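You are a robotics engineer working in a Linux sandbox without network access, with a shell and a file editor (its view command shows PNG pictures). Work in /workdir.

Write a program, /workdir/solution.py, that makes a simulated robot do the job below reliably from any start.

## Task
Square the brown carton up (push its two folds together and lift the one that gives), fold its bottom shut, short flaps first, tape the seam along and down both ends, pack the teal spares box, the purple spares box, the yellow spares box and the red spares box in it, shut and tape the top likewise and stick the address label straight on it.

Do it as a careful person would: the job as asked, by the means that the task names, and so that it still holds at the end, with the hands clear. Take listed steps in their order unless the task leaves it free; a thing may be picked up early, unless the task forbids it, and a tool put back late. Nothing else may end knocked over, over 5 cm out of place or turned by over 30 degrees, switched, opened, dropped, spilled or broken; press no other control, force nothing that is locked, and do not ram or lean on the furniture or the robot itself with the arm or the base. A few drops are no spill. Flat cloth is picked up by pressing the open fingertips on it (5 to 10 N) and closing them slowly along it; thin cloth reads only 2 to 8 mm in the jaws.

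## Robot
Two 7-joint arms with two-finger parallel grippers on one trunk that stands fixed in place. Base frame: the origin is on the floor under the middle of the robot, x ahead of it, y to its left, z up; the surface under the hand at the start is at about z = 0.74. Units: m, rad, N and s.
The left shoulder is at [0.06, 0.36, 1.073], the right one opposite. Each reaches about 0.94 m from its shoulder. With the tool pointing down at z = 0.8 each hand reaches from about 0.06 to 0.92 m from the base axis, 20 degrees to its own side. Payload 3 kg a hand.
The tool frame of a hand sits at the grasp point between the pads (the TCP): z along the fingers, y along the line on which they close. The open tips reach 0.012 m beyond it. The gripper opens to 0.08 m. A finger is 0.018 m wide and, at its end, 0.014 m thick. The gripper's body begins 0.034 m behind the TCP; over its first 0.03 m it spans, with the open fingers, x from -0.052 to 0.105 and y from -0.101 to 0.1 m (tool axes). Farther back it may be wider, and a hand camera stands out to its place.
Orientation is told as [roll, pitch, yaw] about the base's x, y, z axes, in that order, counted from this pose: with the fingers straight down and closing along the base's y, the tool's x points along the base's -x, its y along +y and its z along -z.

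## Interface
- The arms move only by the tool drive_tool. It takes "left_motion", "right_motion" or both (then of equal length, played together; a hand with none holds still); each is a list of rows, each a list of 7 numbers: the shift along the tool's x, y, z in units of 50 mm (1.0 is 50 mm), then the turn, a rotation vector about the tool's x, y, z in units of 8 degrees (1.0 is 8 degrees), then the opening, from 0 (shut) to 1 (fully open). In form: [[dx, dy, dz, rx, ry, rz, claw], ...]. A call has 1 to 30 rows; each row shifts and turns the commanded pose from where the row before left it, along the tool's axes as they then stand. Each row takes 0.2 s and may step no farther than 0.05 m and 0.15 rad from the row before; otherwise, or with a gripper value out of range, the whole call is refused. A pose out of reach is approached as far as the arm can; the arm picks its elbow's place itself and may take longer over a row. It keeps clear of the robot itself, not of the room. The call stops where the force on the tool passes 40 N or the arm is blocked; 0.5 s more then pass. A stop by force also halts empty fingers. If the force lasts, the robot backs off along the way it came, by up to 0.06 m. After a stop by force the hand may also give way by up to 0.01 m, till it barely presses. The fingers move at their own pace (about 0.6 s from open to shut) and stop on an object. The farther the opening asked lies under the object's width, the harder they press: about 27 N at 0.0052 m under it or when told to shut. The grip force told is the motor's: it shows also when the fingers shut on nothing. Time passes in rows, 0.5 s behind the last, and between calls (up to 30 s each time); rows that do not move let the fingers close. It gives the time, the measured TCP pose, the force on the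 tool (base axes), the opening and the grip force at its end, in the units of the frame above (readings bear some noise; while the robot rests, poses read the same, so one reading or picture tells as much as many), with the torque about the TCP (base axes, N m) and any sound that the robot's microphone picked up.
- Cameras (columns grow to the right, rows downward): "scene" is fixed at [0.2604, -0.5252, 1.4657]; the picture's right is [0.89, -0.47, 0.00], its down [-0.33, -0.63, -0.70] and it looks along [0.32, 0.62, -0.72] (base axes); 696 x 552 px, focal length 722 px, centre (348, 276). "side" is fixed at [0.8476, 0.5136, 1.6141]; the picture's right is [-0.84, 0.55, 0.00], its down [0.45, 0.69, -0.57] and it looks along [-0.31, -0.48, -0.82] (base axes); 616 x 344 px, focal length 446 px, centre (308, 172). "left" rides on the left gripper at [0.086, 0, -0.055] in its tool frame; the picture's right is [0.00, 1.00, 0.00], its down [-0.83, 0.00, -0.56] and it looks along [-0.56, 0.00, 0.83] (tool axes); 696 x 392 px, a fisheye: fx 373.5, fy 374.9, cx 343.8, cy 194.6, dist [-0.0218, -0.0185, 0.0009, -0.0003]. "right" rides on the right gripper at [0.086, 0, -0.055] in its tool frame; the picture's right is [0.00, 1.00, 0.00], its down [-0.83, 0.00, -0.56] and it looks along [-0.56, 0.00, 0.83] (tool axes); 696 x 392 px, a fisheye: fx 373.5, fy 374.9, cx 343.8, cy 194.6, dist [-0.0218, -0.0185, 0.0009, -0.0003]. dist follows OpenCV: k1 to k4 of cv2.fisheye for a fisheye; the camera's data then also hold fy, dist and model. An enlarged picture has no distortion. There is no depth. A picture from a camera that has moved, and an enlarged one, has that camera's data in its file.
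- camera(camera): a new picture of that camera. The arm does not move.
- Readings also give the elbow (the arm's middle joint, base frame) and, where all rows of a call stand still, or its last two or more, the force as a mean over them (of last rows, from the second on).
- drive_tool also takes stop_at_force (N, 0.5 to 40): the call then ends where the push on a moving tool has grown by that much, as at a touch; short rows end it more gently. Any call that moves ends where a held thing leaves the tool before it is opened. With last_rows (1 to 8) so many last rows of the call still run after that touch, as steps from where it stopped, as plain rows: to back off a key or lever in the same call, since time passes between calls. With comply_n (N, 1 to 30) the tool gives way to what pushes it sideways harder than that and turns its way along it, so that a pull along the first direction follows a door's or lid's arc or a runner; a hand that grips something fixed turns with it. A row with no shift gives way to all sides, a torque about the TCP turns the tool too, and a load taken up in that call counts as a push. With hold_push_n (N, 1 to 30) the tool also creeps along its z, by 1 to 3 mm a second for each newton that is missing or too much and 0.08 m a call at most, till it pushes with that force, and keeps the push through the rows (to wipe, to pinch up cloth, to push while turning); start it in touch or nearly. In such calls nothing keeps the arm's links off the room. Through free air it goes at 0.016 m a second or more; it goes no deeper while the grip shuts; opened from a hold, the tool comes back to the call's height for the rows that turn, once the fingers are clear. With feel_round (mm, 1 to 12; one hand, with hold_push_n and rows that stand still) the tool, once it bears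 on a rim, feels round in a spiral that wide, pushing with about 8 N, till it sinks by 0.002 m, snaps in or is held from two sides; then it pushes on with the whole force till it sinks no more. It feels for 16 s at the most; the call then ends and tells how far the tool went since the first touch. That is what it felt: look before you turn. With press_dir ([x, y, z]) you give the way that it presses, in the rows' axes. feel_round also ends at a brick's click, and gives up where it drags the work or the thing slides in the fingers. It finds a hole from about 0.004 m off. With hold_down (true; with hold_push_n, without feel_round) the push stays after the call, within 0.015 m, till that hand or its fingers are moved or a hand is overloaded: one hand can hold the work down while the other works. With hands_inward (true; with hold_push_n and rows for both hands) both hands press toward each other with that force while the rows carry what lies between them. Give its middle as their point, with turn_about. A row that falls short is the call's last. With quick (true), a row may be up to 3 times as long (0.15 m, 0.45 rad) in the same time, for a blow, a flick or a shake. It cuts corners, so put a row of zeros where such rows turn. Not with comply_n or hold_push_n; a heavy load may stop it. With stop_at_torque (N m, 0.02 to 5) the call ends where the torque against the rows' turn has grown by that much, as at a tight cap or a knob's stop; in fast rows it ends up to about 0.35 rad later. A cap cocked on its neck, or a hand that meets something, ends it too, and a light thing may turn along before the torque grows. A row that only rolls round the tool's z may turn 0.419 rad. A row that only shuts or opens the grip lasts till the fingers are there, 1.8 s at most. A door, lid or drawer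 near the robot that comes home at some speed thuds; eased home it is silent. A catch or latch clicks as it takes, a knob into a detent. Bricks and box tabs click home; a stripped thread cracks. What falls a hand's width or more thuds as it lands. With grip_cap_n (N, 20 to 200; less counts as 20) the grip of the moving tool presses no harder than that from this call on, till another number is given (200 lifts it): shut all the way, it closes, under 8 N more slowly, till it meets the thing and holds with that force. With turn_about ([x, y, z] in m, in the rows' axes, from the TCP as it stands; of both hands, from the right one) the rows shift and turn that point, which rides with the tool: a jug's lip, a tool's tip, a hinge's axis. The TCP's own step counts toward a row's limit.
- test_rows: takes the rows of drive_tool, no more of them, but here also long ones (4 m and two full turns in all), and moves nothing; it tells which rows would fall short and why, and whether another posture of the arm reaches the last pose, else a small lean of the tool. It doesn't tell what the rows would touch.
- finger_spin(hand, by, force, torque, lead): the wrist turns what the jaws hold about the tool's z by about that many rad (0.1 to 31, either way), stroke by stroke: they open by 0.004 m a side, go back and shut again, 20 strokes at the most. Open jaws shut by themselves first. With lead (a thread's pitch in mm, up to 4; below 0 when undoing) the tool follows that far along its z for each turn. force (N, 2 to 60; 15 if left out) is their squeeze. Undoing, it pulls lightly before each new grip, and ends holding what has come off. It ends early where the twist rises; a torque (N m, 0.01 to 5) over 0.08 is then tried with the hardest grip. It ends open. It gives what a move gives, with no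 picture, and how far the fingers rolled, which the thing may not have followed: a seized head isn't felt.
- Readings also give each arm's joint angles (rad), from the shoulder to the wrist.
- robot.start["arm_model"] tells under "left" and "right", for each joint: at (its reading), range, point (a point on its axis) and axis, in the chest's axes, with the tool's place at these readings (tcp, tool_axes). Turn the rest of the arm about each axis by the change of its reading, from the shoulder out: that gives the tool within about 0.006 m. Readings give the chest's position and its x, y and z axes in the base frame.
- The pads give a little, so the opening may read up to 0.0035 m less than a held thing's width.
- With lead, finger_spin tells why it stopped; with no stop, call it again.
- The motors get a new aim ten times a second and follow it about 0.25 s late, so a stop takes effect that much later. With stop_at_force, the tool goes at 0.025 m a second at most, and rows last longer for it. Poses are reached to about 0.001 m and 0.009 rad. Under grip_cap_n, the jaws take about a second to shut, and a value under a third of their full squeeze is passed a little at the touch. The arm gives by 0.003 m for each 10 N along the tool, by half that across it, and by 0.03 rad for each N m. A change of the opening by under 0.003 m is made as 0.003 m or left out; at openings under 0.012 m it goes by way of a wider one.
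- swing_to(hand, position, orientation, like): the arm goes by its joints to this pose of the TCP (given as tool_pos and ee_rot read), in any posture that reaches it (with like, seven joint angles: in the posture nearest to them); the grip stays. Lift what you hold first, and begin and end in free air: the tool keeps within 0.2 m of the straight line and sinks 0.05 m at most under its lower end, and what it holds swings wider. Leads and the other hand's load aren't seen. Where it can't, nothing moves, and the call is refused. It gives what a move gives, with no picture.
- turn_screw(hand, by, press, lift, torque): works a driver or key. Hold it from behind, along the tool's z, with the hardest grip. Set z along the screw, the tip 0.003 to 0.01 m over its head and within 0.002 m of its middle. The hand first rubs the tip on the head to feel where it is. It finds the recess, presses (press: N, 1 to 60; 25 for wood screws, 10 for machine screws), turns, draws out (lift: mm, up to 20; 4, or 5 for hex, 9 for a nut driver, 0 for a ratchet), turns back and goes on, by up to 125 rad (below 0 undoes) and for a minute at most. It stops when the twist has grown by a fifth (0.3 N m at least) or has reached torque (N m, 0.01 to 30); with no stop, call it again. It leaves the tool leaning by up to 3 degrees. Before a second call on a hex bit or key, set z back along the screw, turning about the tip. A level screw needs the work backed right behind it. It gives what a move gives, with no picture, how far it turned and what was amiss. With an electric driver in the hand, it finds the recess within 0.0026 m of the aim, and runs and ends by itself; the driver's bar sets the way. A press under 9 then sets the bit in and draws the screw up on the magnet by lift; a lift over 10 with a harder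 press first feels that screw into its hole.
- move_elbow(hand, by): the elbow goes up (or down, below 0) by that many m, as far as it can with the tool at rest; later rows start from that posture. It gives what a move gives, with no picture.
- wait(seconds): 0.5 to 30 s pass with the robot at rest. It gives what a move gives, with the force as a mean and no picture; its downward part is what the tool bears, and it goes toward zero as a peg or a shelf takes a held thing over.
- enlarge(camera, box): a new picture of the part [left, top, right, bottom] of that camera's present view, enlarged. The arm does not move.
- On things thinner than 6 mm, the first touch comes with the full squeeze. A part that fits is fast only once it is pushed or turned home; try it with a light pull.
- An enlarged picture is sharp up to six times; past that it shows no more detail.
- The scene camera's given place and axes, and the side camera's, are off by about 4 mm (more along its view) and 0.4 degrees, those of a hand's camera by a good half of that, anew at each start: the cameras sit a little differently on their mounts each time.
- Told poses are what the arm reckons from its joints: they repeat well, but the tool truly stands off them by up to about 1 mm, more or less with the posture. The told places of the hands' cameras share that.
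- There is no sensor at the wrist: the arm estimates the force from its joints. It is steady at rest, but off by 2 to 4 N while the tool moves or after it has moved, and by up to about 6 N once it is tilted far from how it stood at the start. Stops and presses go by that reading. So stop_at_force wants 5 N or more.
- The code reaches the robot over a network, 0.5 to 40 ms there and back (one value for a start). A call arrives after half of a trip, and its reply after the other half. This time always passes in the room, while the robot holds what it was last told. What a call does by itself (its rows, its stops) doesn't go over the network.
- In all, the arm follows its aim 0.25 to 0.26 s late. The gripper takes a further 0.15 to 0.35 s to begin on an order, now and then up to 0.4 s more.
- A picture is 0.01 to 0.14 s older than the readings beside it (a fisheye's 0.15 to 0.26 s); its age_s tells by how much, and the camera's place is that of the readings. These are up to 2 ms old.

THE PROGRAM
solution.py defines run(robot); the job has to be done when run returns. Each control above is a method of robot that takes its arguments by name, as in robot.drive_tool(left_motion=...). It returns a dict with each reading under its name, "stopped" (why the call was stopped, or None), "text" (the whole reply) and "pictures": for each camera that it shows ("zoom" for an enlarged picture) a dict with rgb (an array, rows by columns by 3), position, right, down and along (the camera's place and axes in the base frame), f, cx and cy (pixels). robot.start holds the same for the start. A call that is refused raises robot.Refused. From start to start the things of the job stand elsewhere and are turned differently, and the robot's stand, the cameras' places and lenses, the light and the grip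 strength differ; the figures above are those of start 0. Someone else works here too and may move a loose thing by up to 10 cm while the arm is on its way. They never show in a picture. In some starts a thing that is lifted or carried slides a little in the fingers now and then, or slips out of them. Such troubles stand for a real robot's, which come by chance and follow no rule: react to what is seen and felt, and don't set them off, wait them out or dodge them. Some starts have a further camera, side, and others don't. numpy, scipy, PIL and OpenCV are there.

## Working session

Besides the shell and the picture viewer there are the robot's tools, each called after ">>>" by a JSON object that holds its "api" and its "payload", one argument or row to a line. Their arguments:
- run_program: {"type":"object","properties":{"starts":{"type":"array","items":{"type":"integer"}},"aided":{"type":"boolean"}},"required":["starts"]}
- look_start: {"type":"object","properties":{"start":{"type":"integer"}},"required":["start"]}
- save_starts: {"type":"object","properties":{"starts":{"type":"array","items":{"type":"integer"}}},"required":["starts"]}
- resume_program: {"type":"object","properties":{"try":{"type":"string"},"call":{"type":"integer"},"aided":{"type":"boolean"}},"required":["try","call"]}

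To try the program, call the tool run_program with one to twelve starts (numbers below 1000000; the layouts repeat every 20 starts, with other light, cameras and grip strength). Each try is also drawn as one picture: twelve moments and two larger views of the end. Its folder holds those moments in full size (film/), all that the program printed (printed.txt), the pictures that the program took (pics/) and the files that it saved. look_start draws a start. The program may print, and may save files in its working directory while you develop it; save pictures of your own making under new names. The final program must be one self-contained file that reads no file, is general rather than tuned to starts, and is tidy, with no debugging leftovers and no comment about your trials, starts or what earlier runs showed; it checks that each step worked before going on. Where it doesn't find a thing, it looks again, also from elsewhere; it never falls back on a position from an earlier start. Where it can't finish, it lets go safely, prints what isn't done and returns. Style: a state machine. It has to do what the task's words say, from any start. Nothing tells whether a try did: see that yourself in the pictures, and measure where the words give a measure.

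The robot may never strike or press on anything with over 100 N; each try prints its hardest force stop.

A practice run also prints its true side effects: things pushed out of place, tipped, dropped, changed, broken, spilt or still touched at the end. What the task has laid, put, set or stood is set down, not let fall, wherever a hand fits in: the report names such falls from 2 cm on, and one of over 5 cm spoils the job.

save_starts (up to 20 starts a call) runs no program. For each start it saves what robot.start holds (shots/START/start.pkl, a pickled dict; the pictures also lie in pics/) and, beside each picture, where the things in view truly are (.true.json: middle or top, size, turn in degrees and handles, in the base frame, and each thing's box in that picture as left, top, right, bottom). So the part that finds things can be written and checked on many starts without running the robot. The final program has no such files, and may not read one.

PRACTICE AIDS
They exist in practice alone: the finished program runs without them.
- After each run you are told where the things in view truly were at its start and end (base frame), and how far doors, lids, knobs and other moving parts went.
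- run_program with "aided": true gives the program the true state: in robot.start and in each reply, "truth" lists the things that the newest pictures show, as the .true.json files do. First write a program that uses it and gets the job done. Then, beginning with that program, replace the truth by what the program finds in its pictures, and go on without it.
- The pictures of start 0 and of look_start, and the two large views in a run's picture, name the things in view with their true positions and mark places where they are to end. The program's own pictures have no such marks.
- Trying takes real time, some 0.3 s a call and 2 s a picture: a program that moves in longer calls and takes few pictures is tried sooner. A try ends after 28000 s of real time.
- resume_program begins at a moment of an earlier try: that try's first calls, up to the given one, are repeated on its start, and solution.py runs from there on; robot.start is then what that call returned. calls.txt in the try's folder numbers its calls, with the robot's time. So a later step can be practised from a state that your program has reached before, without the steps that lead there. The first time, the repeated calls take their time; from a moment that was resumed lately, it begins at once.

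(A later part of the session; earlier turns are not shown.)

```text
tape: the tape gun has slid in the fingers

start 96: the program ran to its end; ended at 1261 s after 586 calls; force stops 0; side effects: none; picture: runs/124_start96/film.png
truly, at the start (base frame, m): brown carton middle [0.532, 0.017, 0.742], turned -105.0 degrees; teal spares box middle [0.409, 0.221, 0.76], turned 33.0 degrees; brown carton inside top [0.489, 0.028, 0.823], turned -105.0 degrees; purple spares box middle [0.704, 0.185, 0.761], turned 112.0 degrees; yellow spares box middle [0.517, 0.383, 0.756], turned -110.0 degrees; red spares box middle [0.543, 0.265, 0.752], turned 31.0 degrees; address label middle [0.635, 0.327, 0.815], turned -94.0 degrees; label feeder middle [0.661, 0.325, 0.777], turned -94.0 degrees; brown carton back wall middle [0.491, -0.138, 0.751], turned to 178.0 degrees (shut 90.0, open 0.0); brown carton back top flap middle [0.58, -0.161, 0.751], turned to 0.0 degrees (shut 90.0, open 0.0); brown carton right wall middle [0.484, -0.167, 0.745], turned to 2.0 degrees (shut 90.0, open 0.0); brown carton right top flap middle [0.568, -0.189, 0.745], turned to -0.0 degrees (shut 90.0, open 0.0); brown carton back bottom flap middle [0.403, -0.115, 0.751], turned to 0.0 degrees (shut 90.0, open 0.0); brown carton left wall middle [0.539, 0.046, 0.748], turned to 2.0 degrees (shut 90.0, open 0.0); brown carton front top flap middle [0.62, -0.006, 0.742], turned to 0.0 degrees (shut 90.0, open 0.0); brown carton right bottom flap middle [0.399, -0.145, 0.745], turned to -0.0 degrees (shut 90.0, open 0.0)
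truly, at the end (base frame, m): brown carton middle [0.492, -0.016, 0.792], turned 28.0 degrees; teal spares box middle [0.552, -0.121, 0.764], turned 29.0 degrees; brown carton inside top [0.53, -0.089, 0.748], turned 28.0 degrees; purple spares box middle [0.515, -0.051, 0.764], turned -152.0 degrees; yellow spares box middle [0.55, -0.118, 0.799], turned -151.0 degrees; red spares box middle [0.513, -0.051, 0.798], turned -152.0 degrees; address label middle [0.52, -0.049, 0.845], turned -62.0 degrees; brown carton back top flap middle [0.554, -0.123, 0.843], turned to 90.0 degrees (shut 90.0, open 0.0); brown carton left top flap middle [0.469, -0.119, 0.838], turned to 92.3 degrees (shut 90.0, open 0.0); brown carton back wall middle [0.573, -0.159, 0.792], turned to 92.1 degrees (shut 90.0, open 0.0); label feeder middle [0.661, 0.325, 0.777], turned -94.0 degrees; red tape gun middle [0.613, -0.36, 0.769], turned 19.0 degrees; brown carton front top flap middle [0.511, -0.052, 0.843], turned to 90.3 degrees (shut 90.0, open 0.0); brown carton left wall middle [0.434, -0.14, 0.792], turned to 87.9 degrees (shut 90.0, open 0.0); brown carton right top flap middle [0.596, -0.056, 0.839], turned to 90.6 degrees (shut 90.0, open 0.0); brown carton back bottom flap middle [0.554, -0.123, 0.742], turned to 90.0 degrees (shut 90.0, open 0.0)
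truly, parts that move: brown carton back wall turns from 90 (shut) to 0 (open) degrees: 178 at the start, 45 to 178 on the way, 92.1 at the end; brown carton back top flap turns from 90 (shut) to 0 (open) degrees: 0 at the start, -36.4 to 90.4 on the way, 90 at the end; brown carton right wall turns from 90 (shut) to 0 (open) degrees: 2 at the start, 2 to 135 on the way, 87.9 at the end; brown carton right top flap turns from 90 (shut) to 0 (open) degrees: -0 at the start, -0 to 149.1 on the way, 90.6 at the end; brown carton back bottom flap turns from 90 (shut) to 0 (open) degrees: 0 at the start, -27.6 to 90.4 on the way, 90 at the end; brown carton left wall turns from 90 (shut) to 0 (open) degrees: 2 at the start, 2 to 135 on the way, 87.9 at the end; brown carton front top flap turns from 90 (shut) to 0 (open) degrees: 0 at the start, -34.3 to 90.4 on the way, 90.3 at the end; brown carton right bottom flap turns from 90 (shut) to 0 (open) degrees: -0 at the start, -0 to 147.1 on the way, 89.7 at the end

start 97: the program ran to its end; ended at 1345 s after 617 calls; force stops 0; side effects: none; picture: runs/124_start97/film.png
truly, at the start (base frame, m): brown carton middle [0.506, -0.001, 0.742], turned -75.0 degrees; teal spares box middle [0.488, 0.217, 0.76], turned -95.0 degrees; brown carton inside top [0.463, -0.013, 0.823], turned -75.0 degrees; purple spares box middle [0.624, 0.308, 0.761], turned 30.0 degrees; yellow spares box middle [0.491, 0.318, 0.756], turned 179.0 degrees; red spares box middle [0.711, 0.107, 0.752], turned -155.0 degrees; address label middle [0.749, 0.238, 0.815], turned -83.0 degrees; brown carton back top flap middle [0.634, -0.133, 0.751], turned to 0.0 degrees (shut 90.0, open 0.0); brown carton right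 top flap middle [0.638, -0.163, 0.745], turned to -0.0 degrees (shut 90.0, open 0.0); brown carton back wall middle [0.546, -0.156, 0.751], turned to 178.0 degrees (shut 90.0, open 0.0); brown carton right wall middle [0.554, -0.186, 0.745], turned to 2.0 degrees (shut 90.0, open 0.0); brown carton front top flap middle [0.594, 0.021, 0.742], turned to 0.0 degrees (shut 90.0, open 0.0); brown carton back bottom flap middle [0.458, -0.179, 0.751], turned to 0.0 degrees (shut 90.0, open 0.0); brown carton right bottom flap middle [0.469, -0.207, 0.745], turned to -0.0 degrees (shut 90.0, open 0.0); brown carton left top flap middle [0.583, 0.05, 0.748], turned to 0.0 degrees (shut 90.0, open 0.0); brown carton left wall middle [0.498, 0.028, 0.748], turned to 2.0 degrees (shut 90.0, open 0.0)
truly, at the end (base frame, m): brown carton middle [0.491, -0.02, 0.792], turned 29.0 degrees; teal spares box middle [0.552, -0.125, 0.763], turned -151.0 degrees; brown carton inside top [0.53, -0.092, 0.748], turned 29.0 degrees; purple spares box middle [0.515, -0.054, 0.764], turned -151.0 degrees; yellow spares box middle [0.552, -0.12, 0.799], turned -151.0 degrees; red spares box middle [0.514, -0.054, 0.798], turned 29.0 degrees; address label middle [0.526, -0.051, 0.845], turned -61.0 degrees; brown carton back top flap middle [0.555, -0.125, 0.843], turned to 90.0 degrees (shut 90.0, open 0.0); brown carton left top flap middle [0.47, -0.123, 0.837], turned to 93.0 degrees (shut 90.0, open 0.0); brown carton back wall middle [0.575, -0.161, 0.792], turned to 92.3 degrees (shut 90.0, open 0.0); brown carton front top flap middle [0.511, -0.056, 0.843], turned to 90.3 degrees (shut 90.0, open 0.0); brown carton left wall middle [0.435, -0.144, 0.792], turned to 87.7 degrees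 (shut 90.0, open 0.0); brown carton right top flap middle [0.596, -0.058, 0.837], turned to 93.3 degrees (shut 90.0, open 0.0); brown carton back bottom flap middle [0.555, -0.125, 0.742], turned to 90.0 degrees (shut 90.0, open 0.0); brown carton left bottom flap middle [0.47, -0.123, 0.745], turned to 89.7 degrees (shut 90.0, open 0.0); label feeder middle [0.775, 0.241, 0.777], turned -83.0 degrees
truly, parts that move: brown carton back top flap turns from 90 (shut) to 0 (open) degrees: 0 at the start, -36.5 to 90.4 on the way, 90 at the end; brown carton right top flap turns from 90 (shut) to 0 (open) degrees: -0 at the start, -0 to 153.3 on the way, 93.3 at the end; brown carton back wall turns from 90 (shut) to 0 (open) degrees: 178 at the start, 45 to 178 on the way, 92.3 at the end; brown carton right wall turns from 90 (shut) to 0 (open) degrees: 2 at the start, 2 to 135 on the way, 87.7 at the end; brown carton front top flap turns from 90 (shut) to 0 (open) degrees: 0 at the start, -34.1 to 90.4 on the way, 90.3 at the end; brown carton back bottom flap turns from 90 (shut) to 0 (open) degrees: 0 at the start, -28.7 to 90.4 on the way, 90 at the end; brown carton right bottom flap turns from 90 (shut) to 0 (open) degrees: -0 at the start, -0 to 155 on the way, 90.8 at the end; brown carton left top flap turns from 90 (shut) to 0 (open) degrees: 0 at the start, 0 to 152.9 on the way, 93 at the end
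tape: stopped in row 10 (right hand): the held thing left the tool; the commanded pose is now the measured one

start 98: the program ran to its end; ended at 1218 s after 579 calls; force stops 0; side effects: none; picture: runs/124_start98/film.png
truly, at the start (base frame, m): brown carton middle [0.637, -0.087, 0.742], turned -89.0 degrees; teal spares box middle [0.471, 0.066, 0.76], turned 126.0 degrees; brown carton inside top [0.592, -0.089, 0.823], turned -89.0 degrees; purple spares box middle [0.481, 0.22, 0.761], turned -166.0 degrees; yellow spares box middle [0.599, 0.223, 0.756], turned -24.0 degrees; red spares box middle [0.633, 0.122, 0.752], turned -127.0 degrees; address label middle [0.738, 0.206, 0.815], turned -74.0 degrees; brown carton back bottom flap middle [0.549, -0.25, 0.751], turned to 0.0 degrees (shut 90.0, open 0.0); brown carton right bottom flap middle [0.554, -0.28, 0.745], turned to -0.0 degrees (shut 90.0, open 0.0); brown carton back wall middle [0.64, -0.247, 0.751], turned to 178.0 degrees (shut 90.0, open 0.0); brown carton right wall middle [0.641, -0.278, 0.745], turned to 2.0 degrees (shut 90.0, open 0.0); brown carton front bottom flap middle [0.545, -0.09, 0.742], turned to 0.0 degrees (shut 90.0, open 0.0); brown carton back top flap middle [0.732, -0.245, 0.751], turned to 0.0 degrees (shut 90.0, open 0.0); label feeder middle [0.763, 0.213, 0.777], turned -74.0 degrees; brown carton right top flap middle [0.729, -0.275, 0.745], turned to -0.0 degrees (shut 90.0, open 0.0); brown carton left bottom flap middle [0.548, -0.059, 0.748], turned to 0.0 degrees (shut 90.0, open 0.0)
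truly, at the end (base frame, m): brown carton middle [0.49, -0.019, 0.792], turned 29.0 degrees; teal spares box middle [0.549, -0.121, 0.763], turned -150.0 degrees; brown carton inside top [0.529, -0.091, 0.748], turned 29.0 degrees; purple spares box middle [0.511, -0.056, 0.764], turned 29.0 degrees; yellow spares box middle [0.548, -0.12, 0.799], turned -61.0 degrees; red spares box middle [0.511, -0.055, 0.798], turned 29.0 degrees; address label middle [0.516, -0.05, 0.845], turned -61.0 degrees; brown carton back top flap middle [0.552, -0.126, 0.843], turned to 90.1 degrees (shut 90.0, open 0.0); brown carton left top flap middle [0.468, -0.124, 0.838], turned to 91.0 degrees (shut 90.0, open 0.0); brown carton back wall middle [0.571, -0.161, 0.792], turned to 91.2 degrees (shut 90.0, open 0.0); brown carton front top flap middle [0.509, -0.055, 0.843], turned to 90.3 degrees (shut 90.0, open 0.0); brown carton left wall middle [0.433, -0.144, 0.792], turned to 88.8 degrees (shut 90.0, open 0.0); brown carton right top flap middle [0.593, -0.057, 0.838], turned to 91.5 degrees (shut 90.0, open 0.0); red tape gun middle [0.676, -0.425, 0.769], turned -10.0 degrees; brown carton back bottom flap middle [0.552, -0.126, 0.742], turned to 90.0 degrees (shut 90.0, open 0.0); label feeder middle [0.763, 0.213, 0.777], turned -74.0 degrees
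truly, parts that move: brown carton back bottom flap turns from 90 (shut) to 0 (open) degrees: 0 at the start, -29.2 to 90.6 on the way, 90 at the end; brown carton right bottom flap turns from 90 (shut) to 0 (open) degrees: -0 at the start, -0 to 145.9 on the way, 89.7 at the end; brown carton back wall turns from 90 (shut) to 0 (open) degrees: 178 at the start, 45 to 178 on the way, 91.2 at the end; brown carton right wall turns from 90 (shut) to 0 (open) degrees: 2 at the start, 2 to 135 on the way, 88.8 at the end; brown carton front bottom flap turns from 90 (shut) to 0 (open) degrees: 0 at the start, -28.6 to 90.6 on the way, 90 at the end; brown carton back top flap turns from 90 (shut) to 0 (open) degrees: 0 at the start, -36.7 to 90.4 on the way, 90.1 at the end; brown carton right top flap turns from 90 (shut) to 0 (open) degrees: -0 at the start, -0 to 150.5 on the way, 91.5 at the end; brown carton left bottom flap turns from 90 (shut) to 0 (open) degrees: 0 at the start, 0 to 160.1 on the way, 94.1 at the end

start 99: the program ran to its end; ended at 1108 s after 507 calls; force stops 0; side effects: none; picture: runs/124_start99/film.png
truly, at the start (base frame, m): brown carton middle [0.573, -0.035, 0.742], turned -90.0 degrees; teal spares box middle [0.604, 0.352, 0.76], turned 169.0 degrees; brown carton inside top [0.528, -0.035, 0.823], turned -90.0 degrees; purple spares box middle [0.569, 0.201, 0.761], turned 141.0 degrees; yellow spares box middle [0.436, 0.169, 0.756], turned 78.0 degrees; red spares box middle [0.763, 0.076, 0.752], turned 166.0 degrees; address label middle [0.73, 0.215, 0.815], turned -90.0 degrees; brown carton back wall middle [0.573, -0.195, 0.751], turned to 178.0 degrees (shut 90.0, open 0.0); brown carton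 back top flap middle [0.664, -0.195, 0.751], turned to 0.0 degrees (shut 90.0, open 0.0); brown carton left wall middle [0.573, -0.005, 0.748], turned to 2.0 degrees (shut 90.0, open 0.0); brown carton front top flap middle [0.664, -0.035, 0.742], turned to 0.0 degrees (shut 90.0, open 0.0); brown carton right wall middle [0.573, -0.225, 0.745], turned to 2.0 degrees (shut 90.0, open 0.0); brown carton left top flap middle [0.66, -0.005, 0.748], turned to 0.0 degrees (shut 90.0, open 0.0); brown carton right top flap middle [0.661, -0.225, 0.745], turned to -0.0 degrees (shut 90.0, open 0.0); brown carton back bottom flap middle [0.482, -0.195, 0.751], turned to 0.0 degrees (shut 90.0, open 0.0); brown carton front bottom flap middle [0.482, -0.035, 0.742], turned to 0.0 degrees (shut 90.0, open 0.0)
truly, at the end (base frame, m): brown carton middle [0.493, -0.02, 0.792], turned 29.0 degrees; teal spares box middle [0.552, -0.121, 0.763], turned -150.0 degrees; brown carton inside top [0.534, -0.091, 0.748], turned 29.0 degrees; purple spares box middle [0.515, -0.057, 0.764], turned -151.0 degrees; yellow spares box middle [0.552, -0.12, 0.799], turned 119.0 degrees; red spares box middle [0.516, -0.055, 0.798], turned -151.0 degrees; address label middle [0.526, -0.052, 0.845], turned -61.0 degrees; brown carton back top flap middle [0.556, -0.126, 0.843], turned to 90.1 degrees (shut 90.0, open 0.0); brown carton left top flap middle [0.472, -0.125, 0.836], turned to 94.3 degrees (shut 90.0, open 0.0); brown carton back wall middle [0.576, -0.161, 0.792], turned to 90.9 degrees (shut 90.0, open 0.0); red tape gun middle [0.604, -0.439, 0.769], turned 11.0 degrees; brown carton left wall middle [0.437, -0.145, 0.792], turned to 89.1 degrees (shut 90.0, open 0.0);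 brown carton front top flap middle [0.513, -0.055, 0.843], turned to 90.4 degrees (shut 90.0, open 0.0); brown carton right top flap middle [0.597, -0.056, 0.838], turned to 91.2 degrees (shut 90.0, open 0.0); label feeder middle [0.756, 0.215, 0.777], turned -90.0 degrees; brown carton back bottom flap middle [0.556, -0.126, 0.742], turned to 90.0 degrees (shut 90.0, open 0.0)
truly, parts that move: brown carton back wall turns from 90 (shut) to 0 (open) degrees: 178 at the start, 45 to 178 on the way, 90.9 at the end; brown carton back top flap turns from 90 (shut) to 0 (open) degrees: 0 at the start, -36.7 to 90.4 on the way, 90.1 at the end; brown carton left wall turns from 90 (shut) to 0 (open) degrees: 2 at the start, 2 to 135 on the way, 89.1 at the end; brown carton front top flap turns from 90 (shut) to 0 (open) degrees: 0 at the start, -35.9 to 90.4 on the way, 90.4 at the end; brown carton right wall turns from 90 (shut) to 0 (open) degrees: 2 at the start, 2 to 135 on the way, 89.1 at the end; brown carton left top flap turns from 90 (shut) to 0 (open) degrees: 0 at the start, 0 to 154.9 on the way, 94.3 at the end; brown carton right top flap turns from 90 (shut) to 0 (open) degrees: -0 at the start, -0 to 146.5 on the way, 91.2 at the end; brown carton back bottom flap turns from 90 (shut) to 0 (open) degrees: 0 at the start, -28.1 to 90.5 on the way, 90 at the end
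```

```bash
cd /workdir/dev; cat fin.py; python3 fin.py 124 86 75 90 91 93 94 95 96 97 98 99; ls ../runs/124_start92 ../runs/124_start92/film; ls ../runs/124_start92/pics | tail -5
```

```text
"""rectified views from the program's own pictures of a self-contained run: fin.py run start..."""
from w import *
import json,os
def view(f):
    j={k:np.array(v) if isinstance(v,list) else v for k,v in json.load(open(f)).items()}; j['rgb']=cv2.imread(f[:-4]+'png')[...,::-1].copy(); return j
def proj(p,P):
    q=(P-p['position'])@np.array([p['right'],p['down'],p['along']]).T; r=np.hypot(q[...,0],q[...,1]); a=np.arctan2(r,q[...,2]); a=a*np.polyval([*p['dist'][::-1],1],a*a)
    return q[...,:2]*(a/r)[...,None]*(p['f'],p['fy'])+(p['cx'],p['cy'])
def rect(p,o,a,b,w,h,k=1100):
    g=np.stack(np.meshgrid(np.arange(round(2*w*k))/k-w,np.arange(round(2*h*k))/k-h),-1)
    im=sample(p['rgb'],proj(p,o+g[...,:1]*a+g[...,1:]*b))[...,::-1]; return cv2.convertScaleAbs(im,alpha=min(2.5,140/im.mean()))
def aim(p,d,tilt):
    yaw=np.degrees(np.arctan2(-p['right'][0],p['right'][1])); return p['position']+d*rz(yaw)@vec(sin(tilt),0,-cos(tilt)),yaw
z35=(viewpoint(vec(0,0,0),.3,0,35).R@vec(-sin(CAMERA_TILT),0,cos(CAMERA_TILT)))[2]
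rows=[]
for st in sys.argv[2:]:
    fs=sorted(glob.glob(rundir(sys.argv[1],st)+'/pics/*.json'),key=lambda f:int(os.path.basename(f).split('_')[0])); fs=[f for f in fs if f.endswith(('left.json','right.json'))]
    J=[json.load(open(f)) for f in fs]; row=[]
    for i in range(len(fs)-1):
        if 'left' in fs[i] and 'right' in fs[i+1] and all(abs(j['along'][2]-z35)<.012 and j['position'][2]<1.2 for j in J[i:i+2]):
            L,R=view(fs[i]),view(fs[i+1]); (a,ya),(b,yb)=aim(L,.3,35),aim(R,.3,35); c=(a+b)/2
            if abs(np.linalg.norm(a-b)-.2)>.02: continue
            top=Frame(c[0],c[1],np.degrees(np.arctan2(*(a-b)[1::-1])),c[2]+.02); X,Y=top.R[:,0],top.R[:,1]; w=HALF_LENGTH+SKIN
            t1,t2=rect(R,top(-.06),X,-Y,.06,.05),rect(L,top(.06),X,-Y,.06,.05)
            im=np.hstack([rect(R,top(-w,0,-.035),-Y,-UP,.04,.05),t1,t2,rect(L,top(w,0,-.035),Y,-UP,.04,.05)]); cv2.putText(im,f'{st}:{os.path.basename(fs[i])[:3]}',(2,12),0,.45,(255,255,255)); row.append(im)
    P=view(fs[-1]); c,yaw=aim(P,.3,10); f=Frame(c[0],c[1],yaw,c[2]); lab=rect(P,f(),f.R[:,0],-f.R[:,1],.13,.1,550)
    while len(row)<2: row.append(np.zeros((110,440,3),np.uint8))
    for k in range(0,len(row),2): rows.append(np.hstack([row[k],row[min(k+1,len(row)-1)],lab]))
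save(rows,1)
../runs/124_start92:
calls.txt
film
film.png
pics
printed.txt
solution.py

../runs/124_start92/film:
00_0s.png
01_28s.png
02_52s.png
03_99s.png
04_150s.png
05_189s.png
06_263s.png
07_342s.png
08_437s.png
09_562s.png
10_695s.png
11_826s.png
429_right.png
438_left.json
438_left.png
439_right.json
439_right.png
```

View /workdir/v/m.png

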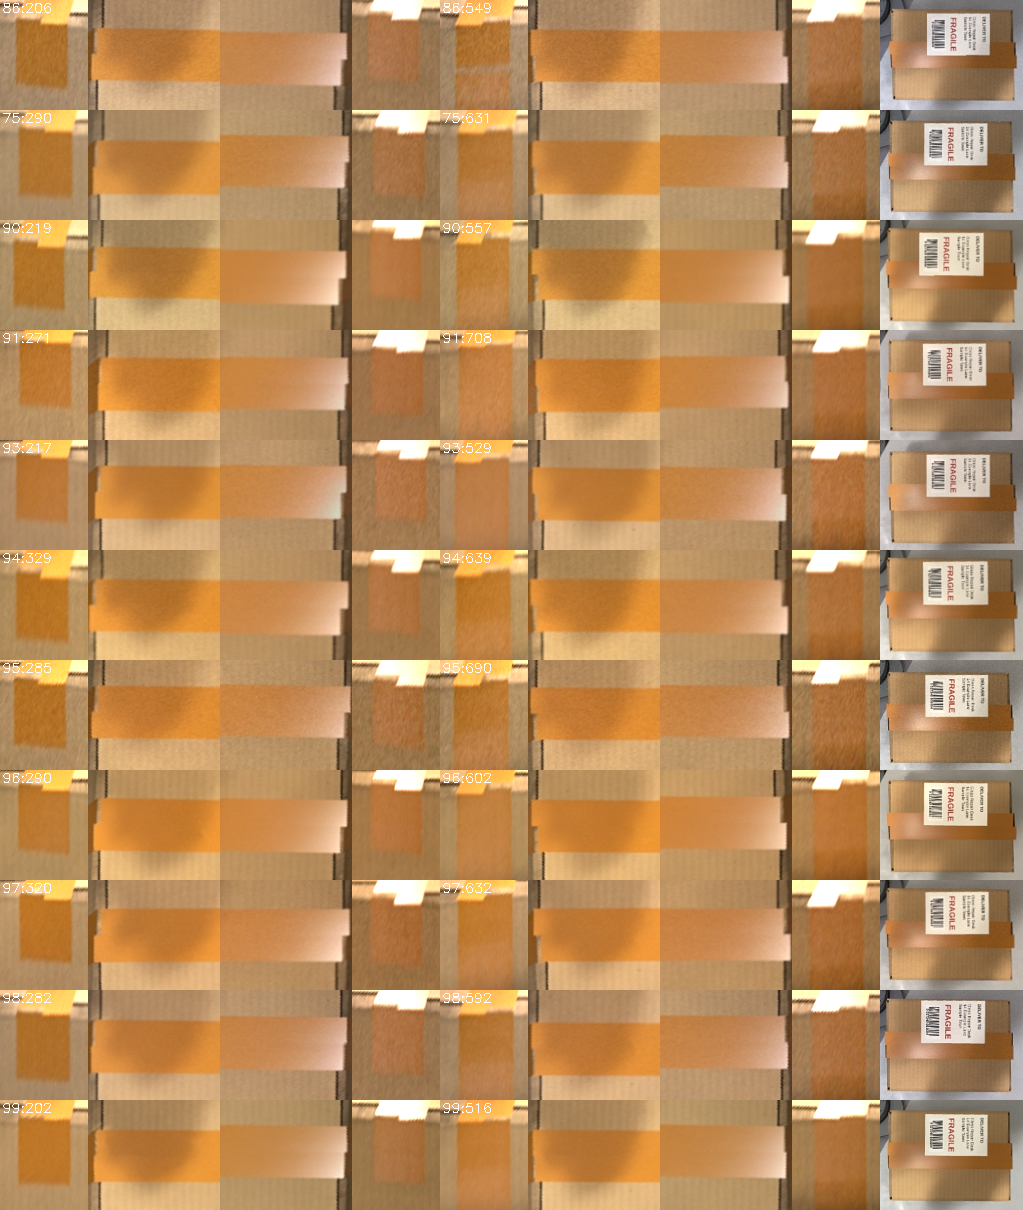

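View /workdir/runs/124_start92/film.png

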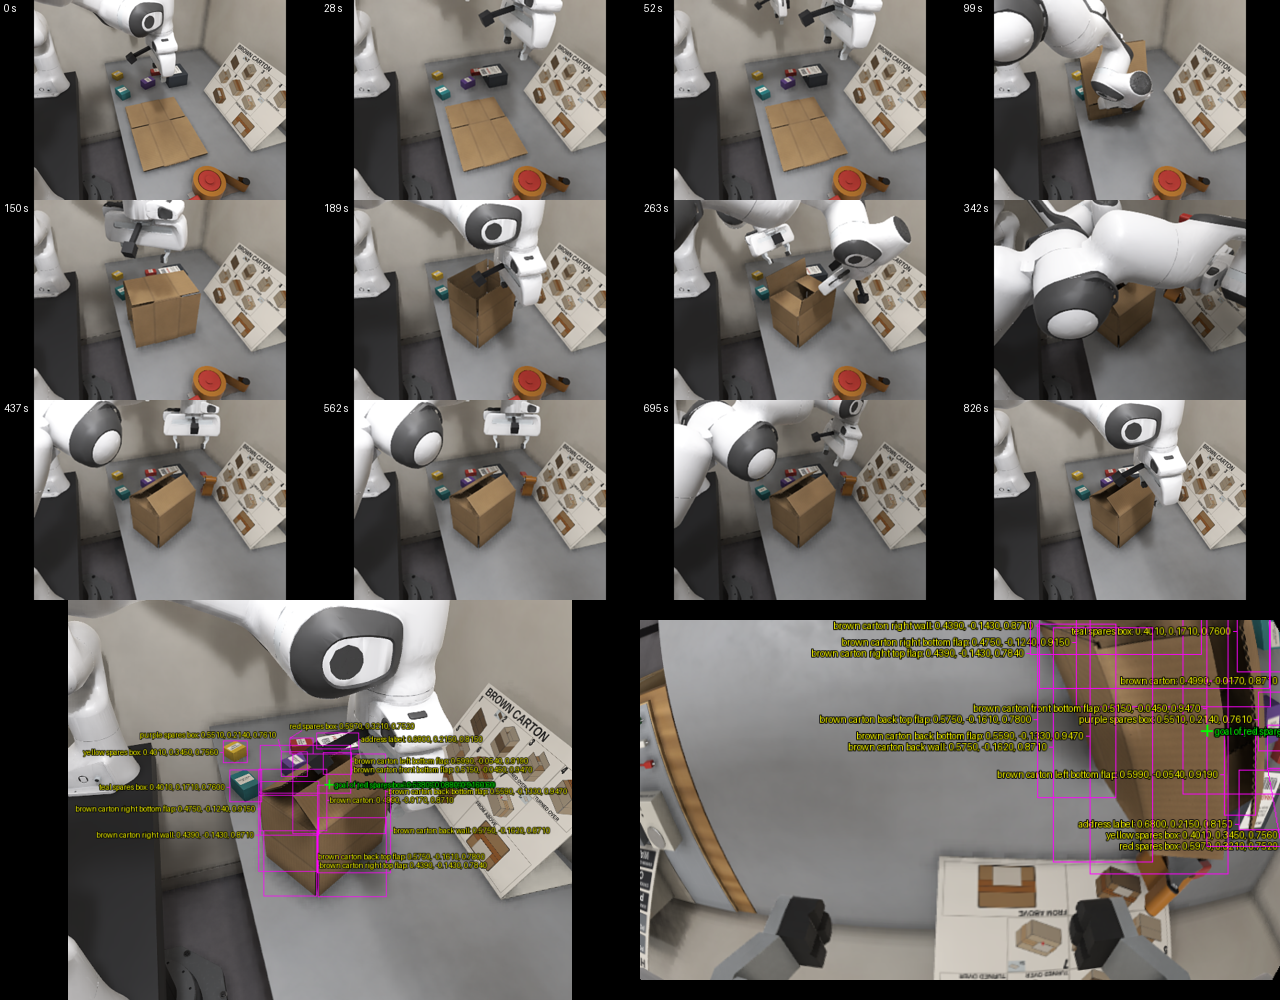

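```bash
cd /workdir; sed -n 95,150p runs/124_start92/calls.txt | cut -c1-160; ls runs/124_start92/pics | grep png | tr '\n' ' ' | cut -c1-2500; sed -n 185,293p src/p3_things.py
```

```text
95 214.9 s camera
96 216.1 s drive_tool
97 221.2 s drive_tool
98 246.8 s wait
99 249.1 s drive_tool
100 250.0 s drive_tool
101 250.7 s drive_tool
102 252.9 s swing_to
103 253.6 s drive_tool
104 255.8 s swing_to
105 259.7 s drive_tool
106 259.7 s camera
107 259.7 s camera
108 263.1 s drive_tool
109 263.1 s camera
110 263.1 s camera
111 268.2 s drive_tool
112 288.7 s wait
113 290.8 s drive_tool
114 291.8 s drive_tool
115 294.3 s swing_to
116 295.2 s drive_tool
117 298.7 s swing_to
118 303.3 s drive_tool
119 303.3 s camera
120 303.3 s camera
121 305.9 s swing_to
122 308.4 s swing_to
123 313.1 s drive_tool
124 313.1 s camera
125 318.1 s drive_tool
126 318.1 s camera
127 319.5 s drive_tool
128 323.0 s drive_tool
129 324.7 s drive_tool
130 326.4 s drive_tool
131 328.3 s drive_tool
132 328.3 s camera
133 334.4 s drive_tool
134 337.1 s drive_tool
135 337.1 s camera
136 337.1 s camera
137 341.5 s drive_tool
138 341.5 s camera
139 342.3 s drive_tool
140 344.8 s drive_tool
141 347.3 s drive_tool
142 349.3 s wait
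143 350.4 s drive_tool
144 351.6 s drive_tool
145 354.0 s swing_to
146 356.6 s swing_to
147 358.9 s drive_tool
148 358.9 s camera
149 358.9 s camera
150 361.2 s drive_tool
000_left.png 000_right.png 000_scene.png 000_side.png 002_left.png 003_right.png 005_left.png 006_right.png 009_left.png 010_right.png 013_left.png 014_right.png 021_left.png 022_right.png 025_left.png 026_right.png 038_left.png 039_right.png 041_left.png 042_right.png 048_left.png 049_right.png 051_left.png 052_right.png 073_left.png 074_right.png 093_left.png 094_right.png 099_left.png 100_right.png 102_left.png 103_right.png 113_left.png 114_right.png 116_left.png 117_right.png 129_left.png 130_right.png 133_left.png 134_right.png 144_left.png 145_right.png 150_right.png 152_right.png 159_right.png 162_left.png 163_right.png 166_left.png 176_left.png 177_right.png 180_left.png 181_right.png 183_right.png 185_right.png 187_right.png 194_left.png 195_right.png 197_left.png 198_right.png 200_right.png 203_right.png 205_right.png 211_left.png 212_right.png 214_left.png 215_right.png 217_right.png 220_right.png 222_right.png 228_left.png 229_right.png 231_left.png 232_right.png 234_right.png 237_right.png 239_right.png 245_left.png 246_right.png 248_left.png 249_right.png 251_right.png 254_right.png 256_right.png 262_left.png 263_right.png 265_left.png 266_right.png 268_right.png 271_right.png 273_right.png 279_left.png 280_right.png 282_left.png 283_right.png 285_right.png 288_right.png 290_right.png 296_left.png 297_right.png 299_left.png 300_right.png 302_right.png 305_right.png 307_right.png 313_left.png 314_right.png 316_left.png 317_right.png 319_right.png 322_right.png 324_right.png 330_left.png 331_right.png 333_left.png 334_right.png 336_right.png 338_right.png 341_right.png 347_left.png 348_right.png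 350_left.png 351_right.png 353_right.png 355_right.png 357_right.png 365_left.png 366_right.png 368_left.png 369_right.png 371_right.png 373_right.png 375_right.png 382_left.png 383_right.png 391_left.png 392_right.png 400_left.png 401_right.png 410_left.png 411_right.png 419_left.png 420_right.png 428_left.png 429_right.png 438_left.png 439_right.png 
                ('red', level(circle(ROLL, 0.028, 6), 0.055)), ('red', level(handle, 0.04))]


class FallenGun(Gun):
    """The gun after a fall. Its further values are its pitch (nose down) and its roll."""

    stances = [(0, 0), (0, 180), (-21, -90), (-7, 90), *product((25, 50), (0, 180, 90, -90))]
    hull = np.concatenate([level(circle(ROLL, 0.054), z) for z in (0.0, 0.056)]
                          + [lattice([0.152], (-0.06, -0.04), (0.0, 0.058)),
                             lattice([-0.1515], (-0.027, -0.007), (0.013, 0.045))])

    def __init__(self, pitch, roll):
        self.shape = [(pitch, 12.0), (roll, 12.0)]
        super().__init__()

    @property
    def pitch(self):
        return self.values[3]

    @property
    def side(self):
        """The way that the side faces which is uppermost when it lies right."""
        return self.frame.R @ ry(self.pitch) @ rx(self.values[4]) @ UP

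    def placed(self, points):
        attitude = ry(self.pitch) @ rx(self.values[4])
        return points @ attitude.T - (self.hull @ attitude[2]).min() * UP

    @property
    def on_edge(self):
        return abs(wrap(self.values[4], 180)) > 55

    def point(self, point):
        return self.frame(*self.placed(point))

    def parts(self):
        roll, core, handle = super().parts()
        if self.side[2] < -0.3:
            core = 'red', core[1] - 0.0485 * UP
        return [(colour, self.placed(faces)) for colour, faces in (roll, core, handle)]

    def marks(self):
        return [(colour, self.placed(level(points[:, :2], ROLL[2])))
                for colour, points in super().marks()]

    def likeness(self, views):
        handle = self.frame.to_base(self.marks()[-1][1])
        return self.support * np.nan_to_num(share(views, 'red', handle)).mean()


class Leaflet(Thing):
    """The leaflet that leans back behind the work; its foot lies along y."""

    yaws = np.arange(-30, 31, 3)
    blocks = [(0.51 * (z - 0.033), 0.25, -0.21, 0.21, z) for z in np.linspace(0.033, 0.265, 8)]

    @staticmethod
    def on_sheet(points):
        return np.c_[points[:, 0] * sin(27), points[:, 1], points[:, 0] * cos(27)]

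    def parts(self):
        return [('white', self.on_sheet(rectangle(0, 0.297, -0.21, 0.21))[None])]

    def marks(self):
        def border(foot, side):
            return self.on_sheet(np.array([*product([foot], np.linspace(-0.2, 0.2, 11)),
                                           *product((0.035, 0.07), (-side, side))]))
        return [('white', border(0.008, 0.203)), ('dim', border(-0.012, 0.222))]


class Wall(Thing):
    """The wall to the left of the table, with a margin."""

    blocks = [(-1.0, 2.0, -0.028, 1.0, 1.0)]

    def measure(self, views):
        """Its foot is where the views grow lighter most steeply."""
        along, across = np.arange(0.42, 0.6, 0.01), np.arange(0.48, 0.8, 0.004)
        points = lattice(along, across, [TABLE]).reshape(len(across), -1, 3)
        light = sum(np.median(sample(view.light, view.project(points)), axis=1) for view in views)
        self.values[1] = across[2 + np.argmax(light[4:] - light[:-4])]


def tape_shows(views, top):
    """True if tape covers the seam from both sides, all along and down both ends."""
    wall, across = HALF_LENGTH + SKIN, top.R[:, 1]
    stations = [(top(x), UP) for x in np.linspace(-0.1, 0.1, 9)]
    stations += [(top(s * wall, 0, -down), s * top.R[:, 0])
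                 for s in (1, -1) for down in (0.015, 0.024, 0.033)]

    def contrast(view, point, s):
        bands = point + s * np.linspace((0.004, 0.036), (0.013, 0.055), 5)[..., None] * across
        tape, board = np.median(sample(view.saturation, view.project(bands)), axis=0)
        return abs(tape - board)

    def faces(view, point, normal):
        sight = view.picture['position'] - point
        return sight @ normal > 0.25 * np.linalg.norm(sight)

    return all(any(contrast(view, point, s) > 0.07 for view in views if faces(view, point, normal))
               for point, normal in stations for s in (1, -1))


def area_inside(view, carton, box):
    """How much of a box's colour a view from above shows in the open carton."""
    points = lattice(np.arange(-0.1, 0.101, 0.004), np.arange(-0.072, 0.073, 0.004), [0.06])
    return np.nansum(share([view], box.colour, carton.frame.to_base(points))) * 0.004 ** 2
```

```bash
cd /workdir; sed -n 340,484p src/p4_poses.py; sed -n 1,47p src/p3_things.py
```

```text
                    if clearance(arm_points([backed(start, 0.05), *drag]), obstacles) > ROOM:
                        yield Move(box, moved, drag)
                        break

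    def moves(self, boxes, which, most=None):
        """The ways to move one of which, each with the boxes as they stand after it."""
        for kind, box in product((self.lifts, self.drags), which):
            others = [other for other in boxes if other is not box]
            for move in islice(kind(box, [self.carton, *self.fixed, *others]), most):
                yield move, [move.moved if other is box else other for other in boxes]

    def next_move(self, boxes):
        """A move that lessens the faults, alone or with one more; None if there is none."""
        faults = dict(zip(boxes, self.faults(boxes)))
        total, worst_first = sum(faults.values()), sorted(boxes, key=faults.get, reverse=True)
        for move, after in self.moves(boxes, worst_first if total else []):
            if sum(self.faults(after, move.moved)) < total:
                return move
        for move, after in self.moves(boxes, worst_first if total else [], most=5):
            awkward = [box for box, fault in zip(after, self.faults(after)) if fault]
            if any(sum(self.faults(last, second.moved)) < total
                   for second, last in self.moves(after, awkward, most=10)):
                return move
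        return None


GUN_HEIGHT = 1.15                       # of the TCP: the hanging gun clears the carton
GUN_STATION = Frame(0.62, -0.39, -63)   # where it hangs between table and carton, far from any edge
FREE_SPOT = GUN_STATION(0.08)           # where a hand has room round a fallen gun
BUTT_TILT = 25


def on_handle(gun, ahead=0.0, above=0.0, grip=0.7):
    return Goal(gun.frame(*(HANDLE + (ahead, 0, above))), gun.frame.R @ DOWN, grip)


def tipped(gun, u):
    """The goal that holds the gun on its way from lying (u = 0) to hanging at its station (1)."""
    frame = between(gun.frame.moved(*HANDLE), GUN_STATION, u)
    R = frame.R @ ry(90 * u)
    nose = TABLE + np.interp(u, [0.55, 0.8], [0.002, 0.017])
    return Goal(at_height(frame(), nose + (R @ (HANDLE - NOSE))[2]), R @ DOWN, 0.0)


def lifting(thing, grasp):
    """The way off the table. The gun leaves it hanging, or it would turn in the fingers."""
    if isinstance(thing, Gun):
        return [tipped(thing, u) for u in np.linspace(0, 1, 10)]
    return [backed(grasp, distance)._replace(grip=0.0) for distance in (0.0, 0.025, 0.06)]


def butt_arc(nose, pitches, tilts, spin):
    """Goals that hold the handle's end while the gun swings about its nose, which is a Frame."""
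    butt = (BUTT - NOSE) * (1, 0, 1)
    return [Goal(nose(*ry(pitch) @ butt), nose.R @ ry(-tilt) @ rz(spin) @ DOWN, 0.0)
            for pitch, tilt in zip(pitches, tilts)]


def righting(gun, place, tilt, spin):
    """The goals that hang a fallen gun by its handle's end and lay it at its place, right side up.

    It swivels between the fingers, so it can be lowered onto either of its sides.
    """
    grasp = Goal(gun.point(BUTT), gun.frame.R @ ry(-tilt) @ rz(spin) @ DOWN, 0.7)
    nose = Frame(*gun.point(vec(NOSE[0], *BUTT[1:]))[:2], gun.frame.yaw)
    up = butt_arc(nose, np.linspace(max(gun.pitch, 0), 72, 9), np.linspace(tilt, BUTT_TILT, 9),
                  spin)
    nose = place.frame.moved(NOSE[0], BUTT[1])
    down = butt_arc(nose, np.linspace(84, 0, 13), np.linspace(BUTT_TILT, 0, 13),
                    spin + 180 * (gun.side[2] < 0))
    nearer = nose.R[:, 0] * max(nose.origin[0] - 0.72, 0)
    down = [goal._replace(p=goal.p - nearer * min(3 - k / 4, 1)) for k, goal in enumerate(down)]
    a, b = (goal._replace(p=at_height(goal.p, down[0].p[2] + 0.015)) for goal in (up[-1], down[0]))
    midway = rz((twist('right', a) + twist('right', b)) / 2) @ DOWN
    return [grasp, *up[1:], a, Goal((a.p + b.p) / 2, midway, 0.0), b, *down]


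def toppling(gun, place, tilt, spin):
    """The goals that take a gun on its edge by the roll, and lean it over at its place."""
    R = ry(-tilt) @ rz(spin) @ DOWN
    grasp = backed(Goal(gun.point(ROLL), gun.frame.R @ R, 1.0), 0.038)
    hull = (gun.frame.to_base(gun.placed(gun.hull)) - grasp.p) @ grasp.R
    lean = -np.sign(wrap(gun.values[4]))

    def hovering(p, axes, gap):
        return Goal(at_height(p, TABLE + gap - (hull @ axes[2]).min()), axes, 0.0)
    spot = place.frame(*ROLL)
    last = [hovering(spot, place.frame.R @ rx(lean * angle) @ R, 0.01 - angle / 6000)
            for angle in range(0, 49, 12)]
    middle = GUN_STATION(0.04)
    midway = rz((twist('right', grasp) + twist('right', last[0])) / 2) @ DOWN
    return [grasp, *(hovering(*pose, 0.01) for pose in
                     (grasp[:2], (middle, grasp.R), (middle, midway))), *last]


def freeing(gun, yaw):
    """The goals that press the fingertips on a fallen gun's roll and draw it off the carton."""
    R = rz(yaw) @ leaning(-1, 20, -90)
    top = gun.point(ROLL) + (0.054 if gun.on_edge else 0.028 / abs(gun.side[2])) * UP
    end = at_height(FREE_SPOT, top[2] if gun.on_edge else TABLE + 0.057)
    return [Goal(p + z * UP - R @ FINGER_EDGE, R, 0.0)
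            for p, z in ((top, 0.01), (top, -0.006), (end, -0.006))]


def gun_at(top, x, z, slant, y=0.0):
    """The goal that puts the held gun's roller over the seam; slant 0 has the gun hanging."""
    ahead, up = top.R @ vec(sin(slant), 0, -cos(slant)), top.R @ vec(cos(slant), 0, sin(slant))
    arm = ROLLER - HANDLE
    return Goal(top(x, y, z) - arm[0] * ahead - arm[1] * up,
                np.stack([-ahead, up, -np.cross(ahead, up)], 1), 0.0)


def on_seam(top, above):
    """The left hand's fingertips on both long flaps."""
    return Goal(top(-0.03, 0, TIP + above), top.R @ ry(-10) @ DOWN, 0.7)


def beside_seam(top, above):
    """The left hand's fingertips on the left flap, with the hand leaning clear of the gun."""
    R = top.R @ leaning(1, 34, -90)
    return Goal(top(0, 0.067, above) - R @ FINGER_EDGE, R, 1.0)


def gun_points(goal):
    """Points of the hand and of the gun in it."""
    outline = np.concatenate([level(circle(ROLL, 0.055), z) for z in (0, 0.058)])
    return np.concatenate([hand_points([goal]), (outline - HANDLE) @ (goal.R @ DOWN).T + goal.p])


def pinching(yaw, steep):
    """Tool axes that point along yaw, steep below level, and close over and under."""
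    return rz(yaw) @ ry(steep - 90) @ rz(-90) @ DOWN


def label_pinch(label):
    """The way onto the label's free end: the lower finger slips under it and lifts it."""
    R = pinching(label.frame.yaw, 60)
    end, ahead = label.frame(-LABEL_LENGTH / 2, 0, FEEDER_HEIGHT), label.frame.R[:, 0]
    under = end + 0.004 * ahead - 0.011 * UP + 0.022 * (ahead * sin(60) + UP * cos(60))
    under = under - TIP * R[:, 2]
    places = (under - 0.006 * ahead - 0.05 * R[:, 2], under - 0.006 * ahead, under,
              end + 0.042 * ahead - 0.034 * R[:, 2] + 0.003 * UP)
    return [Goal(place, R, 0.55) for place in places]


# -------------------------------------------------------------------- things

HALF_LENGTH, HALF_WIDTH = 0.112, 0.082  # to the middle of the carton's boards
HALF_HEIGHT = 0.051                     # to the hinges of the long flaps
SHORT_DROP = 0.004                      # the short flaps are hinged this much lower
FLAP = 0.08
SKIN = 0.00175                          # half the thickness of the board
BOX_SIZES = {'teal': (0.075, 0.05, 0.04), 'purple': (0.07, 0.046, 0.042),
             'yellow': (0.048, 0.048, 0.032), 'red': (0.065, 0.04, 0.025)}
LABEL_LENGTH, LABEL_WIDTH = 0.114, 0.076
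FEEDER_HEIGHT = 0.075
HANDLE = vec(-0.028, -0.017, 0.029)     # these five in the frame of the lying gun
ROLL = vec(0.037, 0.008, 0.029)
ROLLER = vec(0.141, -0.050, 0.029)
NOSE = vec(0.1535, -0.05, 0.0)
BUTT = vec(-0.136, -0.017, 0.029)
ROLLER_RADIUS = 0.0125


def lattice(x, y, z):
    return np.stack(np.meshgrid(x, y, z), -1).reshape(-1, 3)


def rim(x, y, z, count=3):
    """Points along the sides of a level rectangle with half sizes x and y."""
    corners = rectangle(-x, x, -y, y)
    steps = np.arange(count)[:, None, None] / count
    return level((corners + steps * (np.roll(corners, 1, 0) - corners)).reshape(-1, 2), z)


class FlatCarton(Thing):
    """The carton as it comes; its folds lie at y = +-0.19."""

    yaws = np.arange(-60, 61, 3)
    blocks = [(-0.132, 0.132, -0.192, 0.192, 0.013)]
    middle = 0.0

    def parts(self):
        panels = [(0.0505, -0.192, 0.192, 0.008), (0.1313, -0.187, 0.027, 0.0135),
                  (0.13, 0.033, 0.187, 0.007), (0.1313, -0.027, 0.187, 0.005)]
        return [('brown', np.array([level(rectangle(-x, x, y0, y1), z)
                                    for x, y0, y1, z in panels]))]

    def marks(self):
        return [('brown', rim(0.122, 0.182, 0.01, 8))]
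```

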